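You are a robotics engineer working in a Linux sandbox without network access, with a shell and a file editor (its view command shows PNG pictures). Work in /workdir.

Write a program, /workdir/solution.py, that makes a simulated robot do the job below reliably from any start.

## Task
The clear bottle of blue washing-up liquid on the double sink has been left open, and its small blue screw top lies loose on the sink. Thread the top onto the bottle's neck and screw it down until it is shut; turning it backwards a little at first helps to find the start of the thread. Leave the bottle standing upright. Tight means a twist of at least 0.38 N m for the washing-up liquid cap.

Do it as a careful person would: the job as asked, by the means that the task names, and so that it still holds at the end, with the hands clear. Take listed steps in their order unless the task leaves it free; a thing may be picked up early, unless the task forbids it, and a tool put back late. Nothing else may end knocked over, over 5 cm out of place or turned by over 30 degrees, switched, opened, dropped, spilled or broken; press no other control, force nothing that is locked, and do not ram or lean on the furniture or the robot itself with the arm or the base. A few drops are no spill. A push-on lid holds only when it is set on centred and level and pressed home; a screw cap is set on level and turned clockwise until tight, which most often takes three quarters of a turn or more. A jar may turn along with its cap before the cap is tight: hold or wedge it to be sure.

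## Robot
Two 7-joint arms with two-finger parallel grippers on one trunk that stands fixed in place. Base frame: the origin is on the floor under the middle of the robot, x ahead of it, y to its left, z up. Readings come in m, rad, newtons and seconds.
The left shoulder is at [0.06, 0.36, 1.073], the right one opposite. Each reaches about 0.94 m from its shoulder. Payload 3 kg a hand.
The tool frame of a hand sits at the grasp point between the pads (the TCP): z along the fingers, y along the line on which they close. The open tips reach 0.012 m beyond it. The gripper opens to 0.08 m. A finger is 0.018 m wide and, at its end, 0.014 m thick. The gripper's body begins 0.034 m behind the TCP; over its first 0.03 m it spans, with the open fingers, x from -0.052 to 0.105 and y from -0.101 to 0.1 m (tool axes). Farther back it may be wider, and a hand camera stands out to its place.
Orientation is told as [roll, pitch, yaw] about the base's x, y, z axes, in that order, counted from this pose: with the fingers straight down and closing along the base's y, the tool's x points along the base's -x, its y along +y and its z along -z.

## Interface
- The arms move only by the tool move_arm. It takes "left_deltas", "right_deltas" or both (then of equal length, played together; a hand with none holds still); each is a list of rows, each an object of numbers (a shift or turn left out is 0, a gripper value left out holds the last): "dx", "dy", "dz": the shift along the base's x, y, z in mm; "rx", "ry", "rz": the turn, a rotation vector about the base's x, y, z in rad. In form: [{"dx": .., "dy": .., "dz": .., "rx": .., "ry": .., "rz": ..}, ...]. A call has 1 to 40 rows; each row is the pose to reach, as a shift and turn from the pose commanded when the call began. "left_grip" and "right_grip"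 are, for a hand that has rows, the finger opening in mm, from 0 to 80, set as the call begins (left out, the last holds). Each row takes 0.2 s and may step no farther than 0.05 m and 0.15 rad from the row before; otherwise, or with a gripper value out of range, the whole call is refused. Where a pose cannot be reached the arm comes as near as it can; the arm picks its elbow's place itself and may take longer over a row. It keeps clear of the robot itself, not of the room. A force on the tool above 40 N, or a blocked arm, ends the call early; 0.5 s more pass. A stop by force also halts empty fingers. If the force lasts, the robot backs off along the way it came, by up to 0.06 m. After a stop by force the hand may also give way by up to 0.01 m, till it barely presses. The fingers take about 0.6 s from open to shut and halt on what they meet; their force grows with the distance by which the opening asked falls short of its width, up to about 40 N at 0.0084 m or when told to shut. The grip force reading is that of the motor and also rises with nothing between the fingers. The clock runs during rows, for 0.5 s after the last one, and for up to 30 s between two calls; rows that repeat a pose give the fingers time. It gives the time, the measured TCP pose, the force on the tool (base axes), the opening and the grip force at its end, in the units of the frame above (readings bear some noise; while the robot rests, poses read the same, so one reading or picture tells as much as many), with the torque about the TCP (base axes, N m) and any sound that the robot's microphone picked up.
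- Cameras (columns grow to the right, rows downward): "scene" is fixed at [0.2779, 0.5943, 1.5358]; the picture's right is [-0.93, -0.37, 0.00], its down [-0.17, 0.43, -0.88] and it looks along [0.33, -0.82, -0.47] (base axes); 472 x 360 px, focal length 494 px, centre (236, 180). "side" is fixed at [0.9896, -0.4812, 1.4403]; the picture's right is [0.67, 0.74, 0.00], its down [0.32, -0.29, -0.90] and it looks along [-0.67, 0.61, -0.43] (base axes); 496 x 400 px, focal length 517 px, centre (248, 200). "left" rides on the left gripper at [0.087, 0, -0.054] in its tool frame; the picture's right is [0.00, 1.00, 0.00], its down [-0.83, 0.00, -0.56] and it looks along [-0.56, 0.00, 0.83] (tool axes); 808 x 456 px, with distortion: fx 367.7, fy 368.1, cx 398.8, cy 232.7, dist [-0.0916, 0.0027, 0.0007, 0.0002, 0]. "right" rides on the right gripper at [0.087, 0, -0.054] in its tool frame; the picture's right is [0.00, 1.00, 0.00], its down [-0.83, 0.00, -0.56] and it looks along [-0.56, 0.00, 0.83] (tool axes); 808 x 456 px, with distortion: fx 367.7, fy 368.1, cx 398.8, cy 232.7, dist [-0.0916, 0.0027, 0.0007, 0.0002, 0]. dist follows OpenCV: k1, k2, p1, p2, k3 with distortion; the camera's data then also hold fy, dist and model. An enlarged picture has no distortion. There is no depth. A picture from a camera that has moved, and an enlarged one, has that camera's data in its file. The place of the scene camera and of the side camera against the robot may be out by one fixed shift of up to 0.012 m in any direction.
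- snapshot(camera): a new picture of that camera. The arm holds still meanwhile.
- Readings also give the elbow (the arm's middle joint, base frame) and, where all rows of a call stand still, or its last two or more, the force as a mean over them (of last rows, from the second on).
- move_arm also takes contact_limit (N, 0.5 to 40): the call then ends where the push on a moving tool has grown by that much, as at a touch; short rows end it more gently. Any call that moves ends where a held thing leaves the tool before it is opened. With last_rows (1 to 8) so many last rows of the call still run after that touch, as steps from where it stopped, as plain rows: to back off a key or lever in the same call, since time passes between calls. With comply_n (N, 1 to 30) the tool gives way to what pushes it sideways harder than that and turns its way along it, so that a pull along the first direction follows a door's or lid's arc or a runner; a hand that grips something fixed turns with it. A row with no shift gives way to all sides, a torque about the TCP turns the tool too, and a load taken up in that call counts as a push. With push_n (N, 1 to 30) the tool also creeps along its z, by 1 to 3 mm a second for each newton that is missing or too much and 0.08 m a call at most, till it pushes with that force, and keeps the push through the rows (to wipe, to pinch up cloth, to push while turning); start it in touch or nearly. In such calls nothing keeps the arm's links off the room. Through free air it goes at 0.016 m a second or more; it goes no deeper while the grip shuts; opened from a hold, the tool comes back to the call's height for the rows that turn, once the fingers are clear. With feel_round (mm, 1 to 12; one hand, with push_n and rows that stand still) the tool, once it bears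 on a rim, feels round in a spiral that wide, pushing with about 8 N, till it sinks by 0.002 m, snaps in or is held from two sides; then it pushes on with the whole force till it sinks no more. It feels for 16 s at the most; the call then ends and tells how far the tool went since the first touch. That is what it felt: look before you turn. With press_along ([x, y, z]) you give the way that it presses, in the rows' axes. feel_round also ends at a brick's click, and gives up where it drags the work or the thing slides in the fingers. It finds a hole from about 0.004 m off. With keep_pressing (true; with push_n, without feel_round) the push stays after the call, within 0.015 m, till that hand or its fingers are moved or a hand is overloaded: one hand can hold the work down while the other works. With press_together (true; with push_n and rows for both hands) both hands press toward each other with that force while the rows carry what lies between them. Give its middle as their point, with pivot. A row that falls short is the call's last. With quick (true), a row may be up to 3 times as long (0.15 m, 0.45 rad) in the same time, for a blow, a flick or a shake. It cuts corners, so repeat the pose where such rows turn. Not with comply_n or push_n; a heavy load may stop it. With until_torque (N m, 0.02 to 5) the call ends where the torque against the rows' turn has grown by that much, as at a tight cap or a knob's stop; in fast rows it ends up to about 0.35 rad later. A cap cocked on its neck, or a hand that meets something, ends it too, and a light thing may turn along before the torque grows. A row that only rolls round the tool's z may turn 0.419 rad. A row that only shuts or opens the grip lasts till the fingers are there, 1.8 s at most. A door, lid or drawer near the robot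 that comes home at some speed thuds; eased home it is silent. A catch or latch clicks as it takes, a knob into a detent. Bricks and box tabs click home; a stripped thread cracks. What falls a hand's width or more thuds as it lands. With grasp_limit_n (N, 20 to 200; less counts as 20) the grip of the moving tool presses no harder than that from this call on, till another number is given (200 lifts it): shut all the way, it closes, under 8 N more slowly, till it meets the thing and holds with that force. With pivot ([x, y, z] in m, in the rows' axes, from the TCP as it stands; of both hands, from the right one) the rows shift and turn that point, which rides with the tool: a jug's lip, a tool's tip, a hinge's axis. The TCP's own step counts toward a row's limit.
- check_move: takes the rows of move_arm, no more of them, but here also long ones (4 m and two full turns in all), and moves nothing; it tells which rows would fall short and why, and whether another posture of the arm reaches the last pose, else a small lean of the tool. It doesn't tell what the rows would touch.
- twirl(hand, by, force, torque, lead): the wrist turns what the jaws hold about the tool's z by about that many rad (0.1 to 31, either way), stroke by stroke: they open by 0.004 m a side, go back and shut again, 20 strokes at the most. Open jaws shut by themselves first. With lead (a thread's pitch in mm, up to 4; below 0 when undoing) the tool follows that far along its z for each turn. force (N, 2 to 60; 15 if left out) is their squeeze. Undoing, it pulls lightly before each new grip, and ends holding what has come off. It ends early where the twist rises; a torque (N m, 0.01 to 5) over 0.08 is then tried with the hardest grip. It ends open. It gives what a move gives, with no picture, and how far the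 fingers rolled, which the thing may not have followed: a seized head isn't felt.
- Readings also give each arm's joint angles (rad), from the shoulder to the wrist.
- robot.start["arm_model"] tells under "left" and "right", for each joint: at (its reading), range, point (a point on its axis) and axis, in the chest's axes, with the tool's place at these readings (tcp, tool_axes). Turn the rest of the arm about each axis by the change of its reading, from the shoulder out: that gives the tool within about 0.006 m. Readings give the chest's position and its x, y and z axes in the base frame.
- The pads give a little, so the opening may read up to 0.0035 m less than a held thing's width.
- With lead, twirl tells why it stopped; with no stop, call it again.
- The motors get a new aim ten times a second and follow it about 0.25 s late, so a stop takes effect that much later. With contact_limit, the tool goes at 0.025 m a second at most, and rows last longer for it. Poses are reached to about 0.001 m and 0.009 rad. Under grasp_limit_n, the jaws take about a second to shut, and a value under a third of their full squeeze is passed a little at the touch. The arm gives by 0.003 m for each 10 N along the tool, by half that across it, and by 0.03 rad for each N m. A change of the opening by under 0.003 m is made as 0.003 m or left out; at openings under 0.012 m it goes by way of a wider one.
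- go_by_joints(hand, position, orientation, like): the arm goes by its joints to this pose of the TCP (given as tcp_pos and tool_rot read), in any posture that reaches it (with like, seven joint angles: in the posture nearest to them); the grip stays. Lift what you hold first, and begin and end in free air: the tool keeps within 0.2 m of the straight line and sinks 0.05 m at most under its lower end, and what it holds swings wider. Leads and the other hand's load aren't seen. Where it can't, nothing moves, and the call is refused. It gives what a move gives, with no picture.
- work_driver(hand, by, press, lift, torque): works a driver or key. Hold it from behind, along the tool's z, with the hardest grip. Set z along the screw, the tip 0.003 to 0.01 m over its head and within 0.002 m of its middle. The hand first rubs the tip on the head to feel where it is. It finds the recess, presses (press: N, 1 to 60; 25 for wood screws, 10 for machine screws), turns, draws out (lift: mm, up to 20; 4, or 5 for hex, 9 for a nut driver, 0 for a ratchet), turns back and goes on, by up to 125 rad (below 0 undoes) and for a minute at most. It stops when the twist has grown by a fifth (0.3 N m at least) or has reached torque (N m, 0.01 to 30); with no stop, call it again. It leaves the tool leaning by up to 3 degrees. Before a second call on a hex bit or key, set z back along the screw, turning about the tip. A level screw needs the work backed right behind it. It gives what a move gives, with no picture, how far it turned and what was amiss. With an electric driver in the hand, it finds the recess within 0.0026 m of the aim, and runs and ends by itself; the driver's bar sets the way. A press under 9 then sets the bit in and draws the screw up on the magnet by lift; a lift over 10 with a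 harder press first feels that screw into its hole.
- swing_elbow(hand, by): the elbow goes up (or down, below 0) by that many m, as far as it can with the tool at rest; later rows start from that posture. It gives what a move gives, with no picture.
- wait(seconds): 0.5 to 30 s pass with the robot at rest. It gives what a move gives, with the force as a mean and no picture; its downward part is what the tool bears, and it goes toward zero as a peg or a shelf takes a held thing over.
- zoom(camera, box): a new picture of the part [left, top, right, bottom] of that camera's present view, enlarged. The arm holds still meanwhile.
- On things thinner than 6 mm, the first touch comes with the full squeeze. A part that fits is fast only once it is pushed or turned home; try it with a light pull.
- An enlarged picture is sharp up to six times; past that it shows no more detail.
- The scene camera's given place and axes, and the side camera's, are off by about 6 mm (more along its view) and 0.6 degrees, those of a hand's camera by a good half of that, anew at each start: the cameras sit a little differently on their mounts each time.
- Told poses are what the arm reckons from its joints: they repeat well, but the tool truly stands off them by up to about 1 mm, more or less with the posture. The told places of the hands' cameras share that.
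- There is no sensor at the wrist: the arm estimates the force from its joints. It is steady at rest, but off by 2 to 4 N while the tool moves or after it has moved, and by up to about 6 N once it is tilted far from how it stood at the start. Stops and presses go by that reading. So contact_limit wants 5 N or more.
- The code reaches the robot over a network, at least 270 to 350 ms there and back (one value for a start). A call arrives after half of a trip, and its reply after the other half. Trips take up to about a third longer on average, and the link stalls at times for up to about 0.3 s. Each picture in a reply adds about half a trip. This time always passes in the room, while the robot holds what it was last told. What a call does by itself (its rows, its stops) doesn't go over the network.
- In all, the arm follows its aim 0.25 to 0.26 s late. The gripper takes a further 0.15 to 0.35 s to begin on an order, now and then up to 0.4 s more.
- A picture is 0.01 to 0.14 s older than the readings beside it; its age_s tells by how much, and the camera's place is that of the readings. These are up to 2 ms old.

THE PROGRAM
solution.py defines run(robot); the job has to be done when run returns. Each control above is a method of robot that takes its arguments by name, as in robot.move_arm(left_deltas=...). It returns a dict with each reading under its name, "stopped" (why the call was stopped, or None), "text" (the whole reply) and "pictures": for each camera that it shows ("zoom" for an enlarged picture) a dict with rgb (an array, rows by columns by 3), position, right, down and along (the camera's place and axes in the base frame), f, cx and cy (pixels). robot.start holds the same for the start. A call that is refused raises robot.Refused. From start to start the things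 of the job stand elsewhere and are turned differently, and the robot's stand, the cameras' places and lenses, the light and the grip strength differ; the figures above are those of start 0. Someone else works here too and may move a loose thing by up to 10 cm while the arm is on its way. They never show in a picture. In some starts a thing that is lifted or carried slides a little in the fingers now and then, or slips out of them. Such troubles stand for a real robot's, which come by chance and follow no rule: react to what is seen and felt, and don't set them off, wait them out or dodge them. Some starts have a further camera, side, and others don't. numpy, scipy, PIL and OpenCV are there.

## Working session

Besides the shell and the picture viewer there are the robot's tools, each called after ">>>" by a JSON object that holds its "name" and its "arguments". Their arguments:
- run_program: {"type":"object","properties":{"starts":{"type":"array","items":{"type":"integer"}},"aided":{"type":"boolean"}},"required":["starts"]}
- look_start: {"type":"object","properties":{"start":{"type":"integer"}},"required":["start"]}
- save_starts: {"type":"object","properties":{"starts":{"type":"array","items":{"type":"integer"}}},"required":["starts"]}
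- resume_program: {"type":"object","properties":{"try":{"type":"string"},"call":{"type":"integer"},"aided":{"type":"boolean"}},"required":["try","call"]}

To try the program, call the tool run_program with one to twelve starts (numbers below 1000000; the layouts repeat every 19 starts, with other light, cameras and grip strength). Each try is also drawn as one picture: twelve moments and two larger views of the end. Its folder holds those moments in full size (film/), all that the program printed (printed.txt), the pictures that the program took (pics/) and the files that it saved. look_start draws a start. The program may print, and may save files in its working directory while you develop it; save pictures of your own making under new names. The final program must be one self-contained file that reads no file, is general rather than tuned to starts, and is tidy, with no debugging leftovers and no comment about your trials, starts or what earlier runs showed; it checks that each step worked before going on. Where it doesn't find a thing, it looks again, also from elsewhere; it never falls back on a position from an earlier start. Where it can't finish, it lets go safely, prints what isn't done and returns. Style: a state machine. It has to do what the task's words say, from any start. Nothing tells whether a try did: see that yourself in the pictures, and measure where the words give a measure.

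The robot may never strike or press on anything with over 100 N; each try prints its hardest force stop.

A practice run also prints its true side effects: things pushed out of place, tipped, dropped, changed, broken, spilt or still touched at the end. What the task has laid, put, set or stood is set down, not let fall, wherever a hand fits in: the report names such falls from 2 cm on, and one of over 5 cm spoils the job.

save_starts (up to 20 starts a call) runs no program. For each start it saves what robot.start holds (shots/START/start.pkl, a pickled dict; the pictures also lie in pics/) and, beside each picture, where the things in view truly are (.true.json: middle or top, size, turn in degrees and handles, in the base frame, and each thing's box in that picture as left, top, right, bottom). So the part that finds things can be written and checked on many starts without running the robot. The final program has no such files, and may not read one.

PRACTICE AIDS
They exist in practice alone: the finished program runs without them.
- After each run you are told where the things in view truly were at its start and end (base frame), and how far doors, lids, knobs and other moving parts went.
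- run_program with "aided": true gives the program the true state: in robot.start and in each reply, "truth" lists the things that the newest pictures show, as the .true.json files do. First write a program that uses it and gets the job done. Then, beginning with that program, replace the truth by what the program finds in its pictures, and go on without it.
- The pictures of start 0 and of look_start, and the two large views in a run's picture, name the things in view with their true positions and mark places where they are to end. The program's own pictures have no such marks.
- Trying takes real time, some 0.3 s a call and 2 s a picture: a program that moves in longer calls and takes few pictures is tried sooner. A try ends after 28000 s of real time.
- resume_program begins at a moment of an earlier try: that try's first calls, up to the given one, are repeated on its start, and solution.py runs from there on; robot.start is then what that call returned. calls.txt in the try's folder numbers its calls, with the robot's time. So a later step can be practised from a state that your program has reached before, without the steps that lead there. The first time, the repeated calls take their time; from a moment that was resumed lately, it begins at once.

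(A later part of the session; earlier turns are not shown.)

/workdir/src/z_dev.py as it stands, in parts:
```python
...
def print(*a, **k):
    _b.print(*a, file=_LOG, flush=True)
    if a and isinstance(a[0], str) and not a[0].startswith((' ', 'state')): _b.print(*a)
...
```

```bash
cd /workdir; ls runs/010_start0 runs/010_start0/pics; cut -c1-230 runs/010_start15/log.txt | sed -n '45,200p' | sed 's/ | b/|b/'
```

```text
runs/010_start0:
calls.txt
film
film.png
log.txt
pics
printed.txt
solution.py

runs/010_start0/pics:
000_left.json
000_left.png
000_right.json
000_right.png
000_scene.json
000_scene.png
000_side.json
000_side.png
003_left.json
003_left.png
005_right.json
005_right.png
008_left.json
008_left.png
009_right.json
009_right.png
012_left.json
012_left.png
018_right.json
018_right.png
020_right.json
020_right.png
025_left.json
025_left.png
027_left.json
027_left.png
032_right.json
032_right.png
042_right.json
042_right.png
045_right.json
045_right.png
047_right.json
047_right.png
055_zoom.json
055_zoom.png
067_zoom.json
067_zoom.png
     held [-0.0021  0.0021 -0.0042 -0.0231] share 0.86 true [-0.002  -0.0002 -0.0052]
state: bring_bottle
  #27 45.4 move r {} [0.5449,-0.1798,1.145] [0.002,-0.003,1.593] w0.0286 Fz-1.9 Tz-0.07,0.05|b[0.748,0.02,0.987]y180t0 c[0.545,-0.179,1.14]y-88t1
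  #28 51.6 move l {'grip': 80.0} [0.7468,0.1953,1.1327] [0.445,1.567,2.012] w0.08 Fz-0.1 Tz-0.11,0.03|b[0.748,0.02,0.987]y180t0 c[0.545,-0.179,1.141]y-88t1
  #29 snapshot left
     saw bottle by left [0.7439 0.0206 1.0824] est [0.7459 0.0216 1.0812] err [-2.1  1.6] nis 1.9 moved False [0.38 0.26 1.   0.  ] [ 0.4  2.7  1.1 -1.9  5.9 -0.9]
  #30 54.5 move l {'grip': 80.0} [0.7461,0.1023,1.0331] [-0.096,1.571,1.478] w0.08 Fz-1.5 Tz-0.09,0.1|b[0.748,0.02,0.987]y180t0 c[0.544,-0.179,1.141]y-88t1
  #31 snapshot left
     saw bottle by left [0.7446 0.0146 1.0785] est [0.7458 0.0212 1.0812] err [-2.2  1.2] nis 2.5 moved False [ 0.35  0.29  0.92 -0.  ] [-0.5  2.6 -0.4 -1.4  7.7 -1.4]
  #32 56.6 move l {} [0.7459,0.0797,0.9984] [-0.131,1.571,1.444] w0.08 Fz0.8 Tz-0.04,0.09|b[0.748,0.02,0.987]y180t0 c[0.544,-0.179,1.141]y-88t1
  #33 58.6 move l {} [0.7451,0.0245,0.9928] [0.664,1.571,2.23] w0.08 Fz1.3 Tz-0.14,0.08|b[0.748,0.02,0.987]y180t0 c[0.545,-0.179,1.141]y-88t1
  #34 60.6 move l {'grip': 0.0} [0.7455,0.0243,0.9931] [0.684,1.571,2.251] w0.0632 Fz1.2 Tz-0.15,0.08|b[0.746,0.02,0.988]y180t1 c[0.545,-0.179,1.14]y-88t1
  #35 62.0 move l {} [0.7454,0.024,0.9967] [0.597,1.569,2.164] w0.0632 Fz-0.9 Tz-0.09,0.08|b[0.746,0.02,0.992]y180t1 c[0.545,-0.179,1.14]y-88t1
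  #36 64.7 move l {} [0.6445,0.0228,0.9985] [0.715,1.571,2.283] w0.0632 Fz-0.1 Tz-0.23,0.07|b[0.645,0.018,0.989]y179t1 c[0.545,-0.179,1.14]y-88t1
  #37 66.4 move l {'contact_limit': 6} [0.6445,0.0227,0.9976] [0.881,1.571,2.449] w0.0632 Fz-1.0 Tz-0.15,0.07|b[0.645,0.018,0.988]y179t1 c[0.545,-0.179,1.14]y-88t1 stopped in row 5 (left hand): the force on the tool changed by a
  #38 67.9 move l {'grip': 72.0} [0.6444,0.0227,0.9976] [0.866,1.571,2.433] w0.072 Fz-0.9 Tz-0.16,0.07|b[0.647,0.018,0.987]y179t0 c[0.545,-0.179,1.14]y-88t1
  #39 69.0 move l {} [0.6446,0.0228,0.9941] [0.885,1.571,2.454] w0.072 Fz0.8 Tz-0.07,0.06|b[0.647,0.018,0.987]y179t0 c[0.545,-0.179,1.141]y-88t1
  #40 70.9 move l {'grip': 0.0} [0.6444,0.0228,0.9927] [0.789,1.571,2.356] w0.063 Fz0.8 Tz-0.01,0.06|b[0.645,0.018,0.988]y179t1 c[0.545,-0.179,1.14]y-88t1
state: set_cap
  #41 73.6 move r {} [0.6465,0.0178,1.1506] [-0.004,0.021,1.599] w0.0286 Fz0.3 Tz-0.07,-0.01|b[0.645,0.018,0.988]y179t1 c[0.646,0.019,1.146]y-88t1
  #42 zoom right
     held [-0.0048  0.0017 -0.0043 -0.0157] share 0.82 true [-0.0011  0.0004 -0.0054]
     saw bottle by right [0.6422 0.0215 1.0776] est [0.6425 0.0196 1.0808] err [-2.5  1.6] nis 1.0 moved False [ 0.38  0.11  0.93 -0.  ] [-1.   0.   1.6  2.3 -5.4 -1.1]
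  #43 75.6 move r {} [0.6445,0.0141,1.1381] [0.005,0.019,1.599] w0.0286 Fz-0.1 Tz-0.1,0.03|b[0.645,0.018,0.988]y179t1 c[0.644,0.016,1.134]y-88t2
  #44 zoom right
     held [-0.0052  0.0019 -0.0044 -0.014 ] share 0.82 true [-0.0018  0.0005 -0.0049]
     saw bottle by right [0.6423 0.0218 1.0777] est [0.6424 0.0197 1.0806] err [-2.6  1.7] nis 0.8 moved False [ 0.38  0.16  0.95 -0.  ] [-0.9  0.1  1.2  2.3 -5.6 -1. ]
  #45 78.0 move r {} [0.6439,0.0145,1.1211] [-0.003,0.012,1.599] w0.0286 Fz-0.8 Tz-0.1,-0.02|b[0.645,0.018,0.988]y179t1 c[0.644,0.016,1.117]y-88t1
  #46 80.2 move r {'contact_limit': 6} [0.6444,0.0147,1.1151] [-0.008,0.009,1.599] w0.0286 Fz-0.5 Tz-0.04,-0.04|b[0.645,0.018,0.988]y179t1 c[0.644,0.016,1.11]y-88t1 stopped in row 7 (right hand): the force on the tool changed by
  #47 86.6 move r {'push_n': 6,'feel_round': 5} [0.6442,0.018,1.1015] [-0.01,0.01,1.599] w0.0284 Fz0.3 Tz-0.03,-0.09|b[0.645,0.018,0.988]y178t1 c[0.644,0.019,1.097]y-88t1 the right tool went since the first touch: [-0.0003, 0.00
state: start_thread
  #48 88.1 move r {'push_n': 5,'until_torque': 0.15} [0.6445,0.0178,1.1015] [-0.01,0.009,1.658] w0.0284 Fz-0.1 Tz-0.01,-0.09|b[0.645,0.018,0.988]y179t1 c[0.645,0.019,1.097]y-85t1 stopped in row 4 (right hand): the torque grew by
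  #49 93.2 move r {'push_n': 5,'until_torque': 0.3} [0.6399,0.0211,1.1004] [-0.003,-0.003,-0.545] w0.0284 Fz4.4 Tz-0.25,-0.03|b[0.643,0.019,0.988]y178t1 c[0.641,0.02,1.096]y149t1
  #50 95.0 move r {'contact_limit': 6} [0.6399,0.0211,1.1005] [-0.003,-0.003,-0.546] w0.0284 Fz-1.3 Tz-0.22,-0.02|b[0.643,0.019,0.988]y178t1 c[0.641,0.02,1.096]y149t1 stopped in row 4 (right hand): the force on the tool changed 
state: run_down
  #51 96.4 move r {'grip': 50.0} [0.6398,0.0211,1.1005] [-0.005,-0.003,-0.545] w0.0496 Fz-0.5 Tz-0.25,0.0|b[0.643,0.019,0.988]y178t1 c[0.641,0.02,1.096]y149t1
  #52 101.9 move r {} [0.6451,0.02,1.1001] [0.0,0.0,1.6] w0.0496 Fz-1.2 Tz-0.26,-0.08|b[0.643,0.019,0.988]y178t1 c[0.641,0.02,1.096]y149t1
  #53 103.9 move r {'grip': 0.0} [0.644,0.0207,1.1] [0.005,-0.002,1.602] w0.0288 Fz-1.4 Tz-0.36,-0.08|b[0.645,0.019,0.988]y179t1 c[0.644,0.021,1.095]y149t1
  #54 110.5 move r {'until_torque': 0.25} [0.6447,0.021,1.0988] [0.001,-0.007,-0.59] w0.0288 Fz-1.1 Tz-0.4,0.12|b[0.645,0.019,0.988]y178t1 c[0.645,0.021,1.094]y24t1
  #55 112.3 move r {'grip': 50.0} [0.6442,0.021,1.0987] [0.0,-0.007,-0.593] w0.0498 Fz-0.4 Tz-0.18,-0.08|b[0.643,0.019,0.988]y178t1 c[0.642,0.02,1.094]y24t1
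  #56 118.0 move r {} [0.6464,0.0194,1.1] [-0.002,0.007,1.592] w0.0498 Fz-1.9 Tz-0.15,-0.08|b[0.643,0.019,0.988]y178t1 c[0.642,0.02,1.094]y24t1
  #57 119.6 move r {'grip': 0.0} [0.645,0.0201,1.1] [0.004,0.007,1.594] w0.0288 Fz-1.0 Tz-0.18,-0.12|b[0.645,0.019,0.988]y179t1 c[0.645,0.021,1.094]y24t1
  #58 120.9 move r {'until_torque': 0.25} [0.6452,0.0199,1.0999] [0.005,0.007,1.52] w0.0288 Fz0.3 Tz0.02,-0.28|b[0.645,0.019,0.988]y179t1 c[0.645,0.02,1.094]y20t1 stopped in row 3 (right hand): the torque grew by the amount aske
state: tighten
  #59 122.4 move r {'grip': 50.0} [0.6452,0.0198,1.1001] [0.005,0.005,1.531] w0.0498 Fz0.6 Tz-0.44,-0.02|b[0.645,0.019,0.988]y178t1 c[0.645,0.02,1.094]y19t1
  #60 123.5 move r {} [0.6452,0.0199,1.1002] [0.005,0.006,1.602] w0.0498 Fz0.5 Tz-0.44,-0.06|b[0.645,0.019,0.988]y178t1 c[0.645,0.02,1.094]y19t1
  #61 125.7 move r {'grip': 0.0} [0.6452,0.0204,1.1] [0.005,0.0,1.601] w0.0286 Fz0.1 Tz-0.45,-0.03|b[0.645,0.019,0.988]y178t1 c[0.645,0.02,1.094]y19t1
  #62 127.2 move r {} [0.645,0.0204,1.1] [0.005,0.002,1.467] w0.0286 Fz-1.6 Tz-0.88,0.57|b[0.645,0.019,0.988]y177t1 c[0.645,0.02,1.094]y12t1
  #63 128.3 move r {} [0.645,0.0203,1.1] [0.005,0.001,1.426] w0.0286 Fz-1.5 Tz-0.95,0.62|b[0.645,0.019,0.988]y177t1 c[0.645,0.02,1.094]y9t1
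  #64 129.8 wait r {'seconds': 0.5} [0.645,0.0204,1.1] [0.005,0.001,1.426] w0.0286 Fz-1.5 Tz-0.94,0.62|b[0.645,0.019,0.988]y177t1 c[0.645,0.02,1.094]y9t1
  #65 131.3 move r {'grip': 50.0} [0.6454,0.02,1.1] [0.005,0.002,1.408] w0.0496 Fz-1.8 Tz-0.38,-0.05|b[0.645,0.019,0.988]y178t1 c[0.645,0.02,1.094]y11t1
  #66 132.7 wait r {'seconds': 0.5} [0.6454,0.02,1.1] [0.005,0.002,1.408] w0.0496 Fz-1.8 Tz-0.37,-0.05|b[0.645,0.019,0.988]y178t1 c[0.645,0.02,1.094]y11t1
twist 0.62 N m after 0.74 turns
state: check_cap
  #67 134.5 move r {} [0.6451,0.0197,1.1399] [0.005,0.002,1.41] w0.0496 Fz-0.5 Tz-0.35,-0.12|b[0.645,0.019,0.988]y178t1 c[0.645,0.02,1.094]y11t1
  #68 135.5 move r {} [0.6453,0.0204,1.1451] [0.003,0.002,1.408] w0.0496 Fz-1.0 Tz-0.35,-0.06|b[0.645,0.019,0.988]y178t1 c[0.645,0.02,1.094]y11t1
  #69 zoom right
cap at [0.6434 0.0219 1.1038] [0.6453 0.02   1.081 ]
  #70 140.4 move r {} [0.4797,-0.3602,1.2634] [-0.002,-0.005,0.653] w0.0496 Fz-1.3 Tz-0.28,-0.05|b[0.645,0.019,0.988]y178t1 c[0.645,0.02,1.094]y11t1
state: put_back
  #71 141.8 move l {} [0.644,0.0238,0.998] [2.073,1.565,-2.644] w0.0628 Fz-2.2 Tz-0.56,-0.06|b[0.645,0.019,0.993]y178t1 c[0.645,0.02,1.099]y11t1
  #72 144.5 move l {} [0.7456,0.0236,0.9992] [2.681,1.571,-2.032] w0.0632 Fz2.9 Tz-0.28,-0.05|b[0.746,0.018,0.988]y-180t1 c[0.748,0.019,1.094]y13t1
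  #73 146.2 move l {'contact_limit': 6} [0.7461,0.0237,0.9992] [3.013,1.571,-1.7] w0.0632 Fz1.5 Tz-0.32,-0.03|b[0.747,0.018,0.988]y-180t1 c[0.749,0.019,1.094]y13t1 stopped in row 4 (left hand): the force on the tool changed by a
  #74 148.0 move l {'grip': 72.0} [0.746,0.0236,0.9992] [-2.763,1.571,-1.192] w0.072 Fz0.5 Tz-0.29,-0.03|b[0.744,0.017,0.987]y180t0 c[0.744,0.017,1.094]y12t0
  #75 149.1 move l {} [0.746,0.0238,0.9934] [-2.683,1.571,-1.112] w0.072 Fz0.3 Tz-0.12,-0.03|b[0.744,0.017,0.987]y180t0 c[0.744,0.017,1.094]y12t0
  #76 151.1 move l {'grip': 0.0} [0.7458,0.024,0.9934] [-2.646,1.567,-1.077] w0.0632 Fz2.7 Tz-0.17,-0.03|b[0.746,0.018,0.988]y180t1 c[0.748,0.018,1.094]y12t1
  #77 152.6 move l {'grip': 80.0} [0.7458,0.0243,0.993] [-2.651,1.567,-1.08] w0.08 Fz0.2 Tz-0.2,-0.04|b[0.745,0.018,0.987]y180t0 c[0.745,0.018,1.094]y12t0
  #78 154.5 move l {} [0.7459,0.094,0.9931] [-2.589,1.568,-1.017] w0.08 Fz-0.2 Tz-0.02,-0.04|b[0.745,0.018,0.987]y180t0 c[0.745,0.018,1.094]y12t0
  #79 156.8 move l {} [0.7454,0.1944,1.1328] [-2.716,1.569,-1.145] w0.08 Fz-0.8 Tz-0.25,-0.01|b[0.745,0.018,0.987]y180t0 c[0.745,0.018,1.094]y12t0
  #80 snapshot left
cap at [0.7429 0.0175 1.1041] [0.7458 0.021  1.081 ]
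  #81 164.0 move l {} [0.4801,0.3595,1.2628] [0.002,0.002,-0.649] w0.08 Fz-0.1 Tz-0.06,-0.06|b[0.745,0.018,0.987]y180t0 c[0.745,0.018,1.094]y12t0
done: the cap is tight and the bottle stands upright
```

View /workdir/runs/010_start15/film.png

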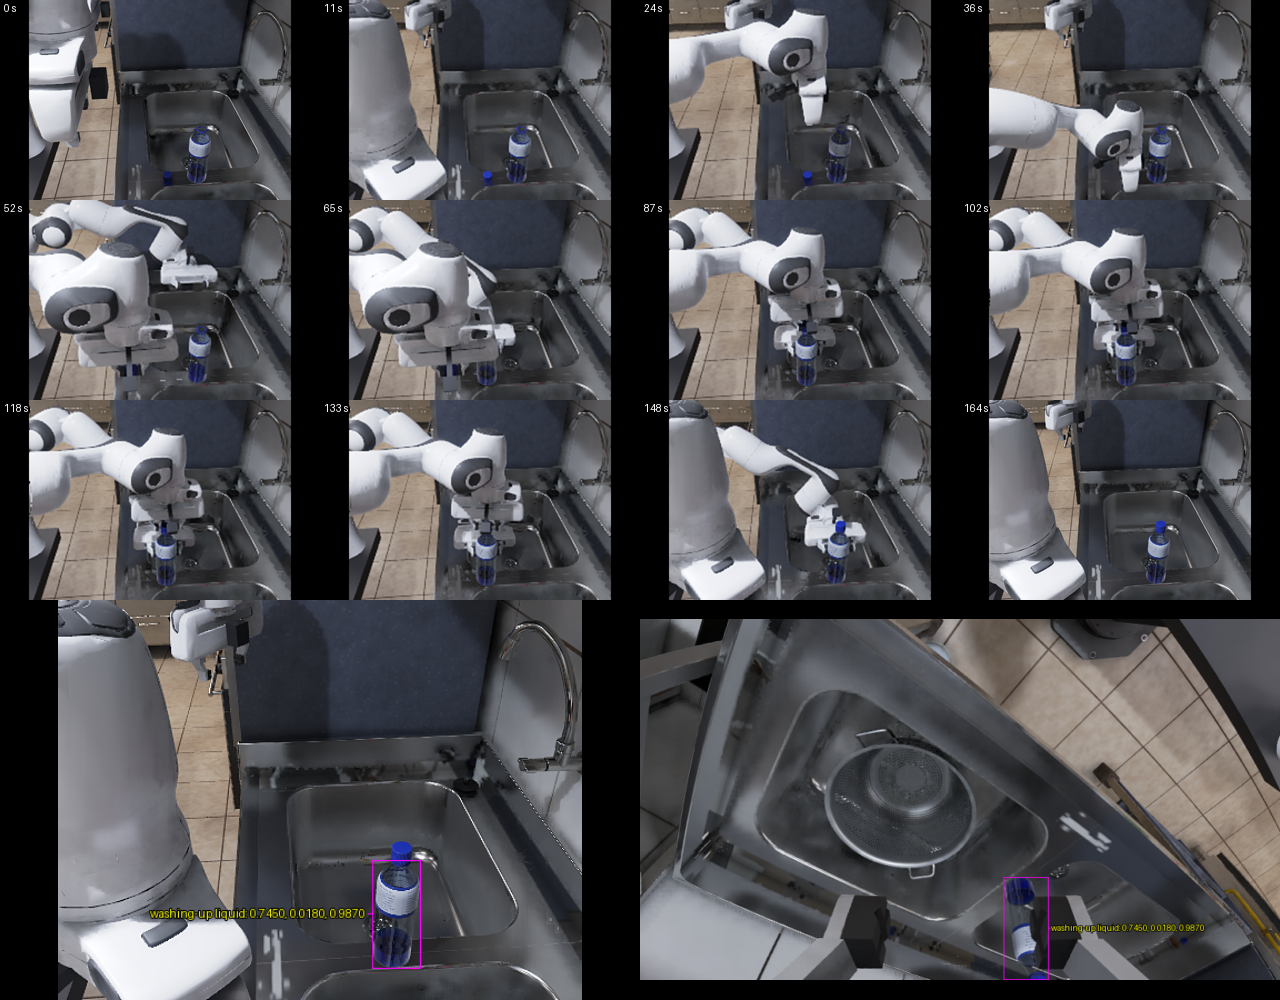

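```bash
cd /workdir; for s in 15 0 4 14 12 1; do echo == $s; ls runs/010_start$s/pics | grep zoom.png | tr '\n' ' '; echo; grep -E "held|saw bottle by" runs/010_start$s/log.txt | tail -5 | cut -c1-200; done
python3 - <<'E'
from PIL import Image
import glob
ims=[]
for s in (15,0,4,14,12,1):
    fs=sorted(glob.glob(f'/workdir/runs/010_start{s}/pics/*zoom.png'))
    ims.append(Image.open(fs[1]))
print(ims[0].size)
w,h=ims[0].size
W=Image.new('RGB',(3*w,2*h))
for i,m in enumerate(ims): W.paste(m,((i%3)*w,(i//3)*h))
W.thumbnail((1500,1500)); W.save('/workdir/pics/z.png')
E
```

```text
== 15
032_zoom.png 053_zoom.png 055_zoom.png 088_zoom.png 
     held [-0.0048  0.0017 -0.0043 -0.0157] share 0.82 true [-0.0011  0.0004 -0.0054]
     saw bottle by right [0.6422 0.0215 1.0776] est [0.6425 0.0196 1.0808] err [-2.5  1.6] nis 1.0 moved False [ 0.38  0.11  0.93 -0.  ] [-1.   0.   1.6  2.3 -5.4 -1.1]
     held [-0.0052  0.0019 -0.0044 -0.014 ] share 0.82 true [-0.0018  0.0005 -0.0049]
     saw bottle by right [0.6423 0.0218 1.0777] est [0.6424 0.0197 1.0806] err [-2.6  1.7] nis 0.8 moved False [ 0.38  0.16  0.95 -0.  ] [-0.9  0.1  1.2  2.3 -5.6 -1. ]
  #47 86.6 move r {'push_n': 6,'feel_round': 5} [0.6442,0.018,1.1015] [-0.01,0.01,1.599] w0.0284 Fz0.3 Tz-0.03,-0.09 | b[0.645,0.018,0.988]y178t1 c[0.644,0.019,1.097]y-88t1 the right tool went since t
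== 0
055_zoom.png 067_zoom.png 
     saw bottle by right [0.6068 0.0197 1.0777] est [0.6044 0.0191 1.0805] err [ 1.4 -0.9] nis 0.5 moved False [ 0.38  0.16  0.92 -0.  ] [ 0.4  0.7 -3.2 -3.5  0.5  0.7]
     saw bottle by left [0.602  0.0225 1.0808] est [0.6036 0.0194 1.0804] err [ 0.6 -0.6] nis 1.3 moved False [ 0.37  0.29  1.   -0.  ] [-0.3 -0.   1.5  3.   1.5 -1.7]
     saw bottle by left [0.6028 0.0142 1.0779] est [0.6033 0.0193 1.0803] err [ 0.3 -0.7] nis 1.6 moved False [ 0.34  0.3   0.77 -0.  ] [-0.6 -0.3  0.4  2.7  2.8 -1.7]
     held [-0.0026  0.0005 -0.0025  0.0209] share 0.89 true [ 0.0009  0.0009 -0.0052]
     held [-0.0024 -0.0014 -0.002  -0.0075] share 0.90 true [ 0.0001  0.     -0.0046]
== 4
055_zoom.png 059_zoom.png 
     saw bottle by left [0.5532 0.0359 1.0807] est [0.5529 0.0358 1.0809] err [-0.1 -0.2] nis 0.0 moved False [ 0.38  0.21  0.96 -0.  ] [ 2.1  2.1  2.3 -1.6  6.6 -0.9]
     saw bottle by right [0.5548 0.0276 1.0832] est [0.5531 0.0353 1.0805] err [ 0.1 -0.7] nis 2.5 moved False [0.37 0.26 1.   0.  ] [-1.6 -0.8 -1.3 -2.4  1.7  1.7]
     saw bottle by right [0.5542 0.041  1.0766] est [0.5529 0.0356 1.0801] err [-0.1 -0.4] nis 3.1 moved False [ 0.34  0.31  0.88 -0.  ] [-2.4 -1.5 -3.2 -3.5  2.   1.9]
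     held [-0.0012 -0.0003 -0.005   0.0129] share 0.84 true [ 0.0003  0.0005 -0.0053]
     held [-0.0015 -0.0002 -0.0052  0.0031] share 0.86 true [-0.0004 -0.0001 -0.0063]
== 14
058_zoom.png 079_zoom.png 
     saw bottle by right [0.777  0.0183 1.0734] est [0.7667 0.0186 1.0807] err [-1.3  0.6] nis 1.8 moved False [ 0.3   0.25  0.7  -0.01] [ 2.3  3.3 -4.7 -2.2  2.3 -1.2]
     held [-0.0043  0.0004 -0.0018 -0.0057] share 0.89 true [ 0.0002 -0.0005 -0.0052]
     saw bottle by left [0.7677 0.0184 1.0807] est [0.7675 0.0188 1.0807] err [-0.5  0.8] nis 0.1 moved False [ 0.39  0.23  1.   -0.  ] [-0.  -0.7 -3.5 -0.7  1.2 -3. ]
     saw bottle by left [0.768  0.0134 1.0784] est [0.7677 0.0184 1.0805] err [-0.3  0.4] nis 1.3 moved False [ 0.4   0.26  0.95 -0.  ] [ 0.  -0.7 -4.3 -0.6  1.2 -3. ]
     held [-0.0031 -0.0017 -0.0022 -0.0108] share 0.90 true [ 0.0002 -0.0002 -0.0049]
== 12
035_zoom.png 056_zoom.png 
     saw bottle by right [0.8229 0.0155 1.076 ] est [0.8142 0.0159 1.0811] err [ 2.2 -1.1] nis 0.6 moved False [ 0.36  0.27  1.   -0.  ] [ 1.3 -0.6  2.8  1.6 -1.4  0.6]
     held [-0.0013  0.0009 -0.0063  0.0159] share 0.69 true [ 0.0005  0.0009 -0.0055]
     saw bottle by left [0.812  0.016  1.0796] est [0.8129 0.0165 1.0809] err [ 0.9 -0.5] nis 0.7 moved False [ 0.37  0.21  1.   -0.  ] [ 0.   0.   1.1 -0.9  1.6 -2.5]
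     saw bottle by left [0.8128 0.0134 1.0805] est [0.8129 0.0163 1.0809] err [ 0.9 -0.7] nis 0.4 moved False [ 0.39  0.24  0.97 -0.  ] [-0.1  0.4  0.8 -0.3  1.8 -2.5]
     held [-0.0007 -0.001  -0.0036  0.0145] share 0.89 true [-0.0003  0.0003 -0.0033]
== 1
052_zoom.png 056_zoom.png 058_zoom.png 097_zoom.png 
     held [-0.0031 -0.0025 -0.0024 -0.0031] share 0.88 true [ 0.0005  0.0001 -0.0051]
     saw bottle by right [0.5595 0.103  1.0754] est [0.5591 0.0996 1.0806] err [4.1 0.6] nis 2.9 moved False [ 0.34  0.12  0.96 -0.01] [ 2.1 -1.5 -2.4  6.1 -4.7 -1.6]
     held [-0.0026 -0.0023 -0.003  -0.0034] share 0.84 true [ 0.0014  0.     -0.0056]
     saw bottle by right [0.5593 0.1031 1.0761] est [0.5591 0.1    1.0803] err [4.1 1. ] nis 1.6 moved False [ 0.36  0.13  0.96 -0.  ] [ 2.2 -1.4 -2.9  6.2 -5.1 -1.8]
  #49 94.8 move r {'push_n': 6,'feel_round': 5} [0.5572,0.1011,1.1014] [0.009,0.011,1.602] w0.0288 Fz0.7 Tz-0.11,0.08 | b[0.555,0.099,0.988]y74t1 c[0.557,0.1,1.097]y-80t1 the right tool went since the
(808, 455)
```

View /workdir/pics/z.png

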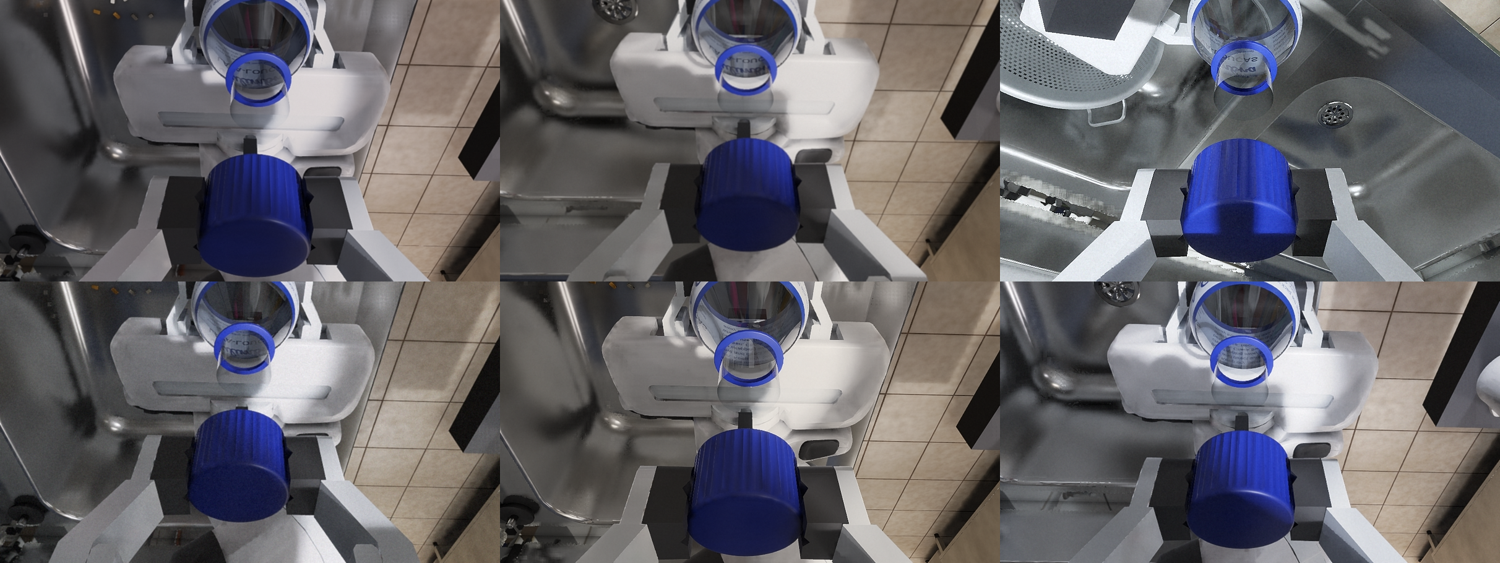

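```bash
cd /workdir; cat dev/pic.py; cat runs/010_start15/pics/053_zoom.json; cat runs/010_start15/pics/000_left.json; ls runs/010_start15/pics/*.png | xargs -n1 basename | tr '\n' ' '; head -40 runs/010_start15/calls.txt | cut -c1-120; sed -n 1,45p runs/010_start15/log.txt | cut -c1-200
```

```text
import json,cv2,numpy as np
def loadpic(f):
    p=json.load(open(f[:-4]+'.json'))
    for k in ['position','right','down','along','dist']:
        if k in p: p[k]=np.array(p[k])
    p['rgb']=cv2.imread(f)[...,::-1].copy(); return p
{"position": [0.6473, -0.0667, 1.2042], "right": [-0.9996, -0.0297, -0.0032], "down": [-0.0265, 0.8374, 0.546], "along": [-0.0135, 0.5457, -0.8378], "f": 530.9, "cx": 402.1, "cy": 113.5, "age_s": 0.036}{"position": [0.3584, 0.1919, 1.3803], "right": [0.0006, 1.0, 0.0018], "down": [0.8273, -0.0014, 0.5618], "along": [0.5618, 0.0011, -0.8273], "f": 367.7, "cx": 398.8, "cy": 232.7, "fy": 368.1, "dist": [-0.0916, 0.0027, 0.0007, 0.0002, 0], "model": "radial", "age_s": 0.041}000_left.png 000_right.png 000_scene.png 000_side.png 004_left.png 005_right.png 008_left.png 009_right.png 015_right.png 017_right.png 020_right.png 022_right.png 024_right.png 032_zoom.png 037_left.png 039_left.png 053_zoom.png 055_zoom.png 088_zoom.png 102_left.png 1 2.8 s move_arm
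2 5.0 s move_arm
3 5.4 s snapshot
4 6.0 s snapshot
5 8.3 s move_arm
6 9.4 s move_arm
7 9.8 s snapshot
8 10.6 s snapshot
9 12.1 s move_arm
10 13.2 s move_arm
11 17.3 s move_arm
12 17.6 s snapshot
13 21.8 s move_arm
14 22.2 s snapshot
15 24.4 s move_arm
16 24.8 s snapshot
17 27.3 s move_arm
18 27.6 s snapshot
19 29.4 s move_arm
20 29.8 s snapshot
21 31.6 s move_arm
22 33.4 s move_arm
23 35.7 s move_arm
24 37.4 s move_arm
25 40.0 s move_arm
26 40.5 s zoom
27 45.4 s move_arm
28 51.6 s move_arm
29 52.0 s snapshot
30 54.5 s move_arm
31 54.9 s snapshot
32 56.6 s move_arm
33 58.6 s move_arm
34 60.6 s move_arm
35 62.0 s move_arm
36 64.7 s move_arm
37 66.4 s move_arm
38 67.9 s move_arm
39 69.0 s move_arm
40 70.9 s move_arm
state: first_look
     saw bottle by right [0.7251 0.0109 1.101 ] est [0.7476 0.0273 1.081 ] err [-0.4  7.3] nis 1.7 moved True [0.36 0.26 0.96 0.02] [-0.  -0.3  0.3  0.6 -0.4 -0.2]
     saw cap by left [0.6416 0.0185 0.8982] est [0.6435 0.0173 0.895 ] err  nis 1.2 moved True [0.55 1.   0.  ] [ 0. -0.  0.  0.  0.  0.]
     saw cap by right [0.6404 0.0193 0.9116] est [0.6449 0.0216 0.8952] err  nis 2.2 moved False [0.58 1.   0.02] [-1.5 -1.4  0.9  3.  -4.2 -1.8]
state: locate_sink
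  #1 2.8 move l {} [0.4797,0.3603,1.2631] [0.0,0.003,-0.649] w0.08 Fz-1.4 Tz-0.11,0.03 | b[0.748,0.02,0.987]y180t0
  #2 5.0 move r {} [0.48,-0.3594,1.2631] [0.0,0.004,0.653] w0.08 Fz-0.8 Tz-0.1,0.04 | b[0.748,0.02,0.987]y180t0
  #3 snapshot left
  #4 snapshot right
state: survey
  #5 8.3 move l {} [0.4802,0.3601,1.2626] [-0.002,-0.007,-0.648] w0.08 Fz0.3 Tz-0.1,0.01 | b[0.748,0.02,0.987]y180t0
  #6 9.4 move r {} [0.4802,-0.3598,1.2629] [0.0,0.003,0.651] w0.08 Fz-0.8 Tz-0.1,0.01 | b[0.748,0.02,0.987]y180t0
  #7 snapshot left
     saw bottle by left [0.7281 0.0409 1.0905] est [0.7438 0.0226 1.0809] err [-4.2  2.6] nis 0.6 moved False [0.26 0.24 1.   0.01] [ 1.6  0.8  0.2 -2.   3.9  0.2]
     saw cap by left [0.6352 0.0393 0.9131] est [0.6457 0.0216 0.8952] err  nis 0.3 moved False [0.55 1.   0.02] [ 1.5  0.8  0.2 -2.   3.7  0.3]
  #8 snapshot right
     saw cap by right [ 0.628  -0.0145  0.9299] est [0.6462 0.0222 0.8952] err  nis 1.5 moved False [0.57 0.96 0.03] [-0.8 -1.2  1.4  2.2 -3.3 -2.4]
  #9 12.1 move l {} [0.4797,0.3599,1.2635] [0.0,0.003,-0.656] w0.08 Fz0.0 Tz-0.21,0.01 | b[0.748,0.02,0.987]y180t0
  #10 13.2 move r {} [0.4797,-0.3604,1.2631] [0.0,-0.009,0.651] w0.08 Fz0.2 Tz-0.15,0.0 | b[0.748,0.02,0.987]y180t0
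  #11 17.3 move r {} [0.6731,-0.0335,1.1746] [0.004,0.005,1.196] w0.08 Fz-1.3 Tz-0.19,-0.01 | b[0.748,0.02,0.987]y180t0 c[0.65,0.02,0.885]y180t0
  #12 snapshot right
     saw bottle by right [0.7512 0.0275 1.073 ] est [0.7463 0.0227 1.0808] err [-1.7  2.7] nis 2.4 moved False [ 0.31  0.3   0.86 -0.01] [-0.2  0.3  1.4  2.4 -5.3 -1.8]
     saw cap by right [0.6472 0.0149 0.9086] est [0.6479 0.022  0.8953] err [-2.1  2. ] nis 0.8 moved False [0.57 1.   0.01] [-0.1  0.3  1.9  2.2 -5.6 -1.6]
  #13 21.8 move r {} [0.6355,0.0293,1.1755] [-0.004,-0.003,-0.103] w0.08 Fz-1.6 Tz-0.15,0.01 | b[0.748,0.02,0.987]y180t0 c[0.65,0.02,0.885]y180t0
  #14 snapshot right
     saw bottle by right [0.7564 0.0214 1.0741] est [0.7466 0.0219 1.0808] err [-1.4  1.9] nis 1.3 moved False [ 0.31  0.25  1.   -0.01] [-0.4 -0.1  1.6  1.8 -6.1 -0.8]
     saw cap by right [0.6447 0.0232 0.9066] est [0.6481 0.022  0.8953] err [-1.9  2. ] nis 0.6 moved False [0.55 1.   0.01] [-0.5 -0.   1.9  1.6 -5.4 -1.4]
state: pick_cap
  #15 24.4 move r {'grip': 50.0} [0.6477,0.0217,1.145] [0.0,0.0,0.005] w0.05 Fz0.8 Tz-0.14,0.1 | b[0.748,0.02,0.987]y180t0 c[0.65,0.02,0.885]y180t0
  #16 snapshot right
     saw bottle by right [0.7547 0.0217 1.076 ] est [0.7467 0.0219 1.0808] err [-1.3  1.9] nis 1.1 moved False [ 0.32  0.27  0.8  -0.  ] [-0.4 -0.2  1.6  1.3 -5.9 -1.3]
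     saw cap by right [0.6452 0.022  0.9039] est [0.648  0.022  0.8953] err [-2.  2.] nis 0.5 moved False [0.56 1.   0.01] [-0.4 -0.1  1.8  1.3 -5.6 -1.5]
  #17 27.3 move r {'grip': 50.0} [0.6484,0.022,1.0089] [0.0,0.003,-0.004] w0.05 Fz-1.3 Tz-0.13,0.0 | b[0.748,0.02,0.987]y180t0 c[0.65,0.02,0.885]y180t0
  #18 snapshot right
     saw cap by right [0.6458 0.022  0.8989] est [0.6479 0.0221 0.8954] err [-2.1  2.1] nis 0.4 moved False [0.57 1.   0.  ] [-0.5 -0.1  2.   1.5 -5.3 -1.5]
  #19 29.4 move r {'grip': 50.0} [0.6473,0.0222,0.9344] [-0.002,-0.005,0.005] w0.05 Fz-1.1 Tz-0.12,0.04 | b[0.748,0.02,0.987]y180t0 c[0.65,0.02,0.885]y180t0
  #20 snapshot right
     saw cap by right [0.6486 0.0219 0.8943] est [0.6479 0.022  0.8953] err [-2.1  2. ] nis 0.1 moved False [ 0.57  1.   -0.  ] [-0.4  0.   1.8  1.7 -5.6 -1.5]
  #21 31.6 move r {} [0.648,0.0222,0.8978] [0.0,0.002,-0.003] w0.05 Fz0.3 Tz-0.11,-0.02 | b[0.748,0.02,0.987]y180t0 c[0.65,0.02,0.885]y180t0
  #22 33.4 move r {'contact_limit': 8} [0.6486,0.0214,0.8894] [0.0,0.002,-0.003] w0.05 Fz-0.9 Tz-0.11,0.01 | b[0.748,0.02,0.987]y180t0 c[0.65,0.02,0.885]y180t0
  #23 35.7 move r {'grip': 0.0} [0.6484,0.0215,0.8897] [0.0,0.002,-0.003] w0.0286 Fz-0.3 Tz-0.1,-0.02 | b[0.748,0.02,0.987]y180t0 c[0.65,0.021,0.885]y180t1
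  #24 37.4 move r {} [0.648,0.0221,0.93] [0.0,0.002,-0.003] w0.0286 Fz-2.4 Tz-0.11,-0.09 | b[0.748,0.02,0.987]y180t0 c[0.65,0.022,0.925]y180t1
  #25 40.0 move r {} [0.648,0.0212,1.1448] [0.0,0.004,-0.003] w0.0286 Fz-0.8 Tz-0.13,-0.14 | b[0.748,0.02,0.987]y180t0 c[0.65,0.021,1.14]y180t1
  #26 zoom right
     held [-0.0021  0.0021 -0.0042 -0.0231] share 0.86 true [-0.002  -0.0002 -0.0052]
```

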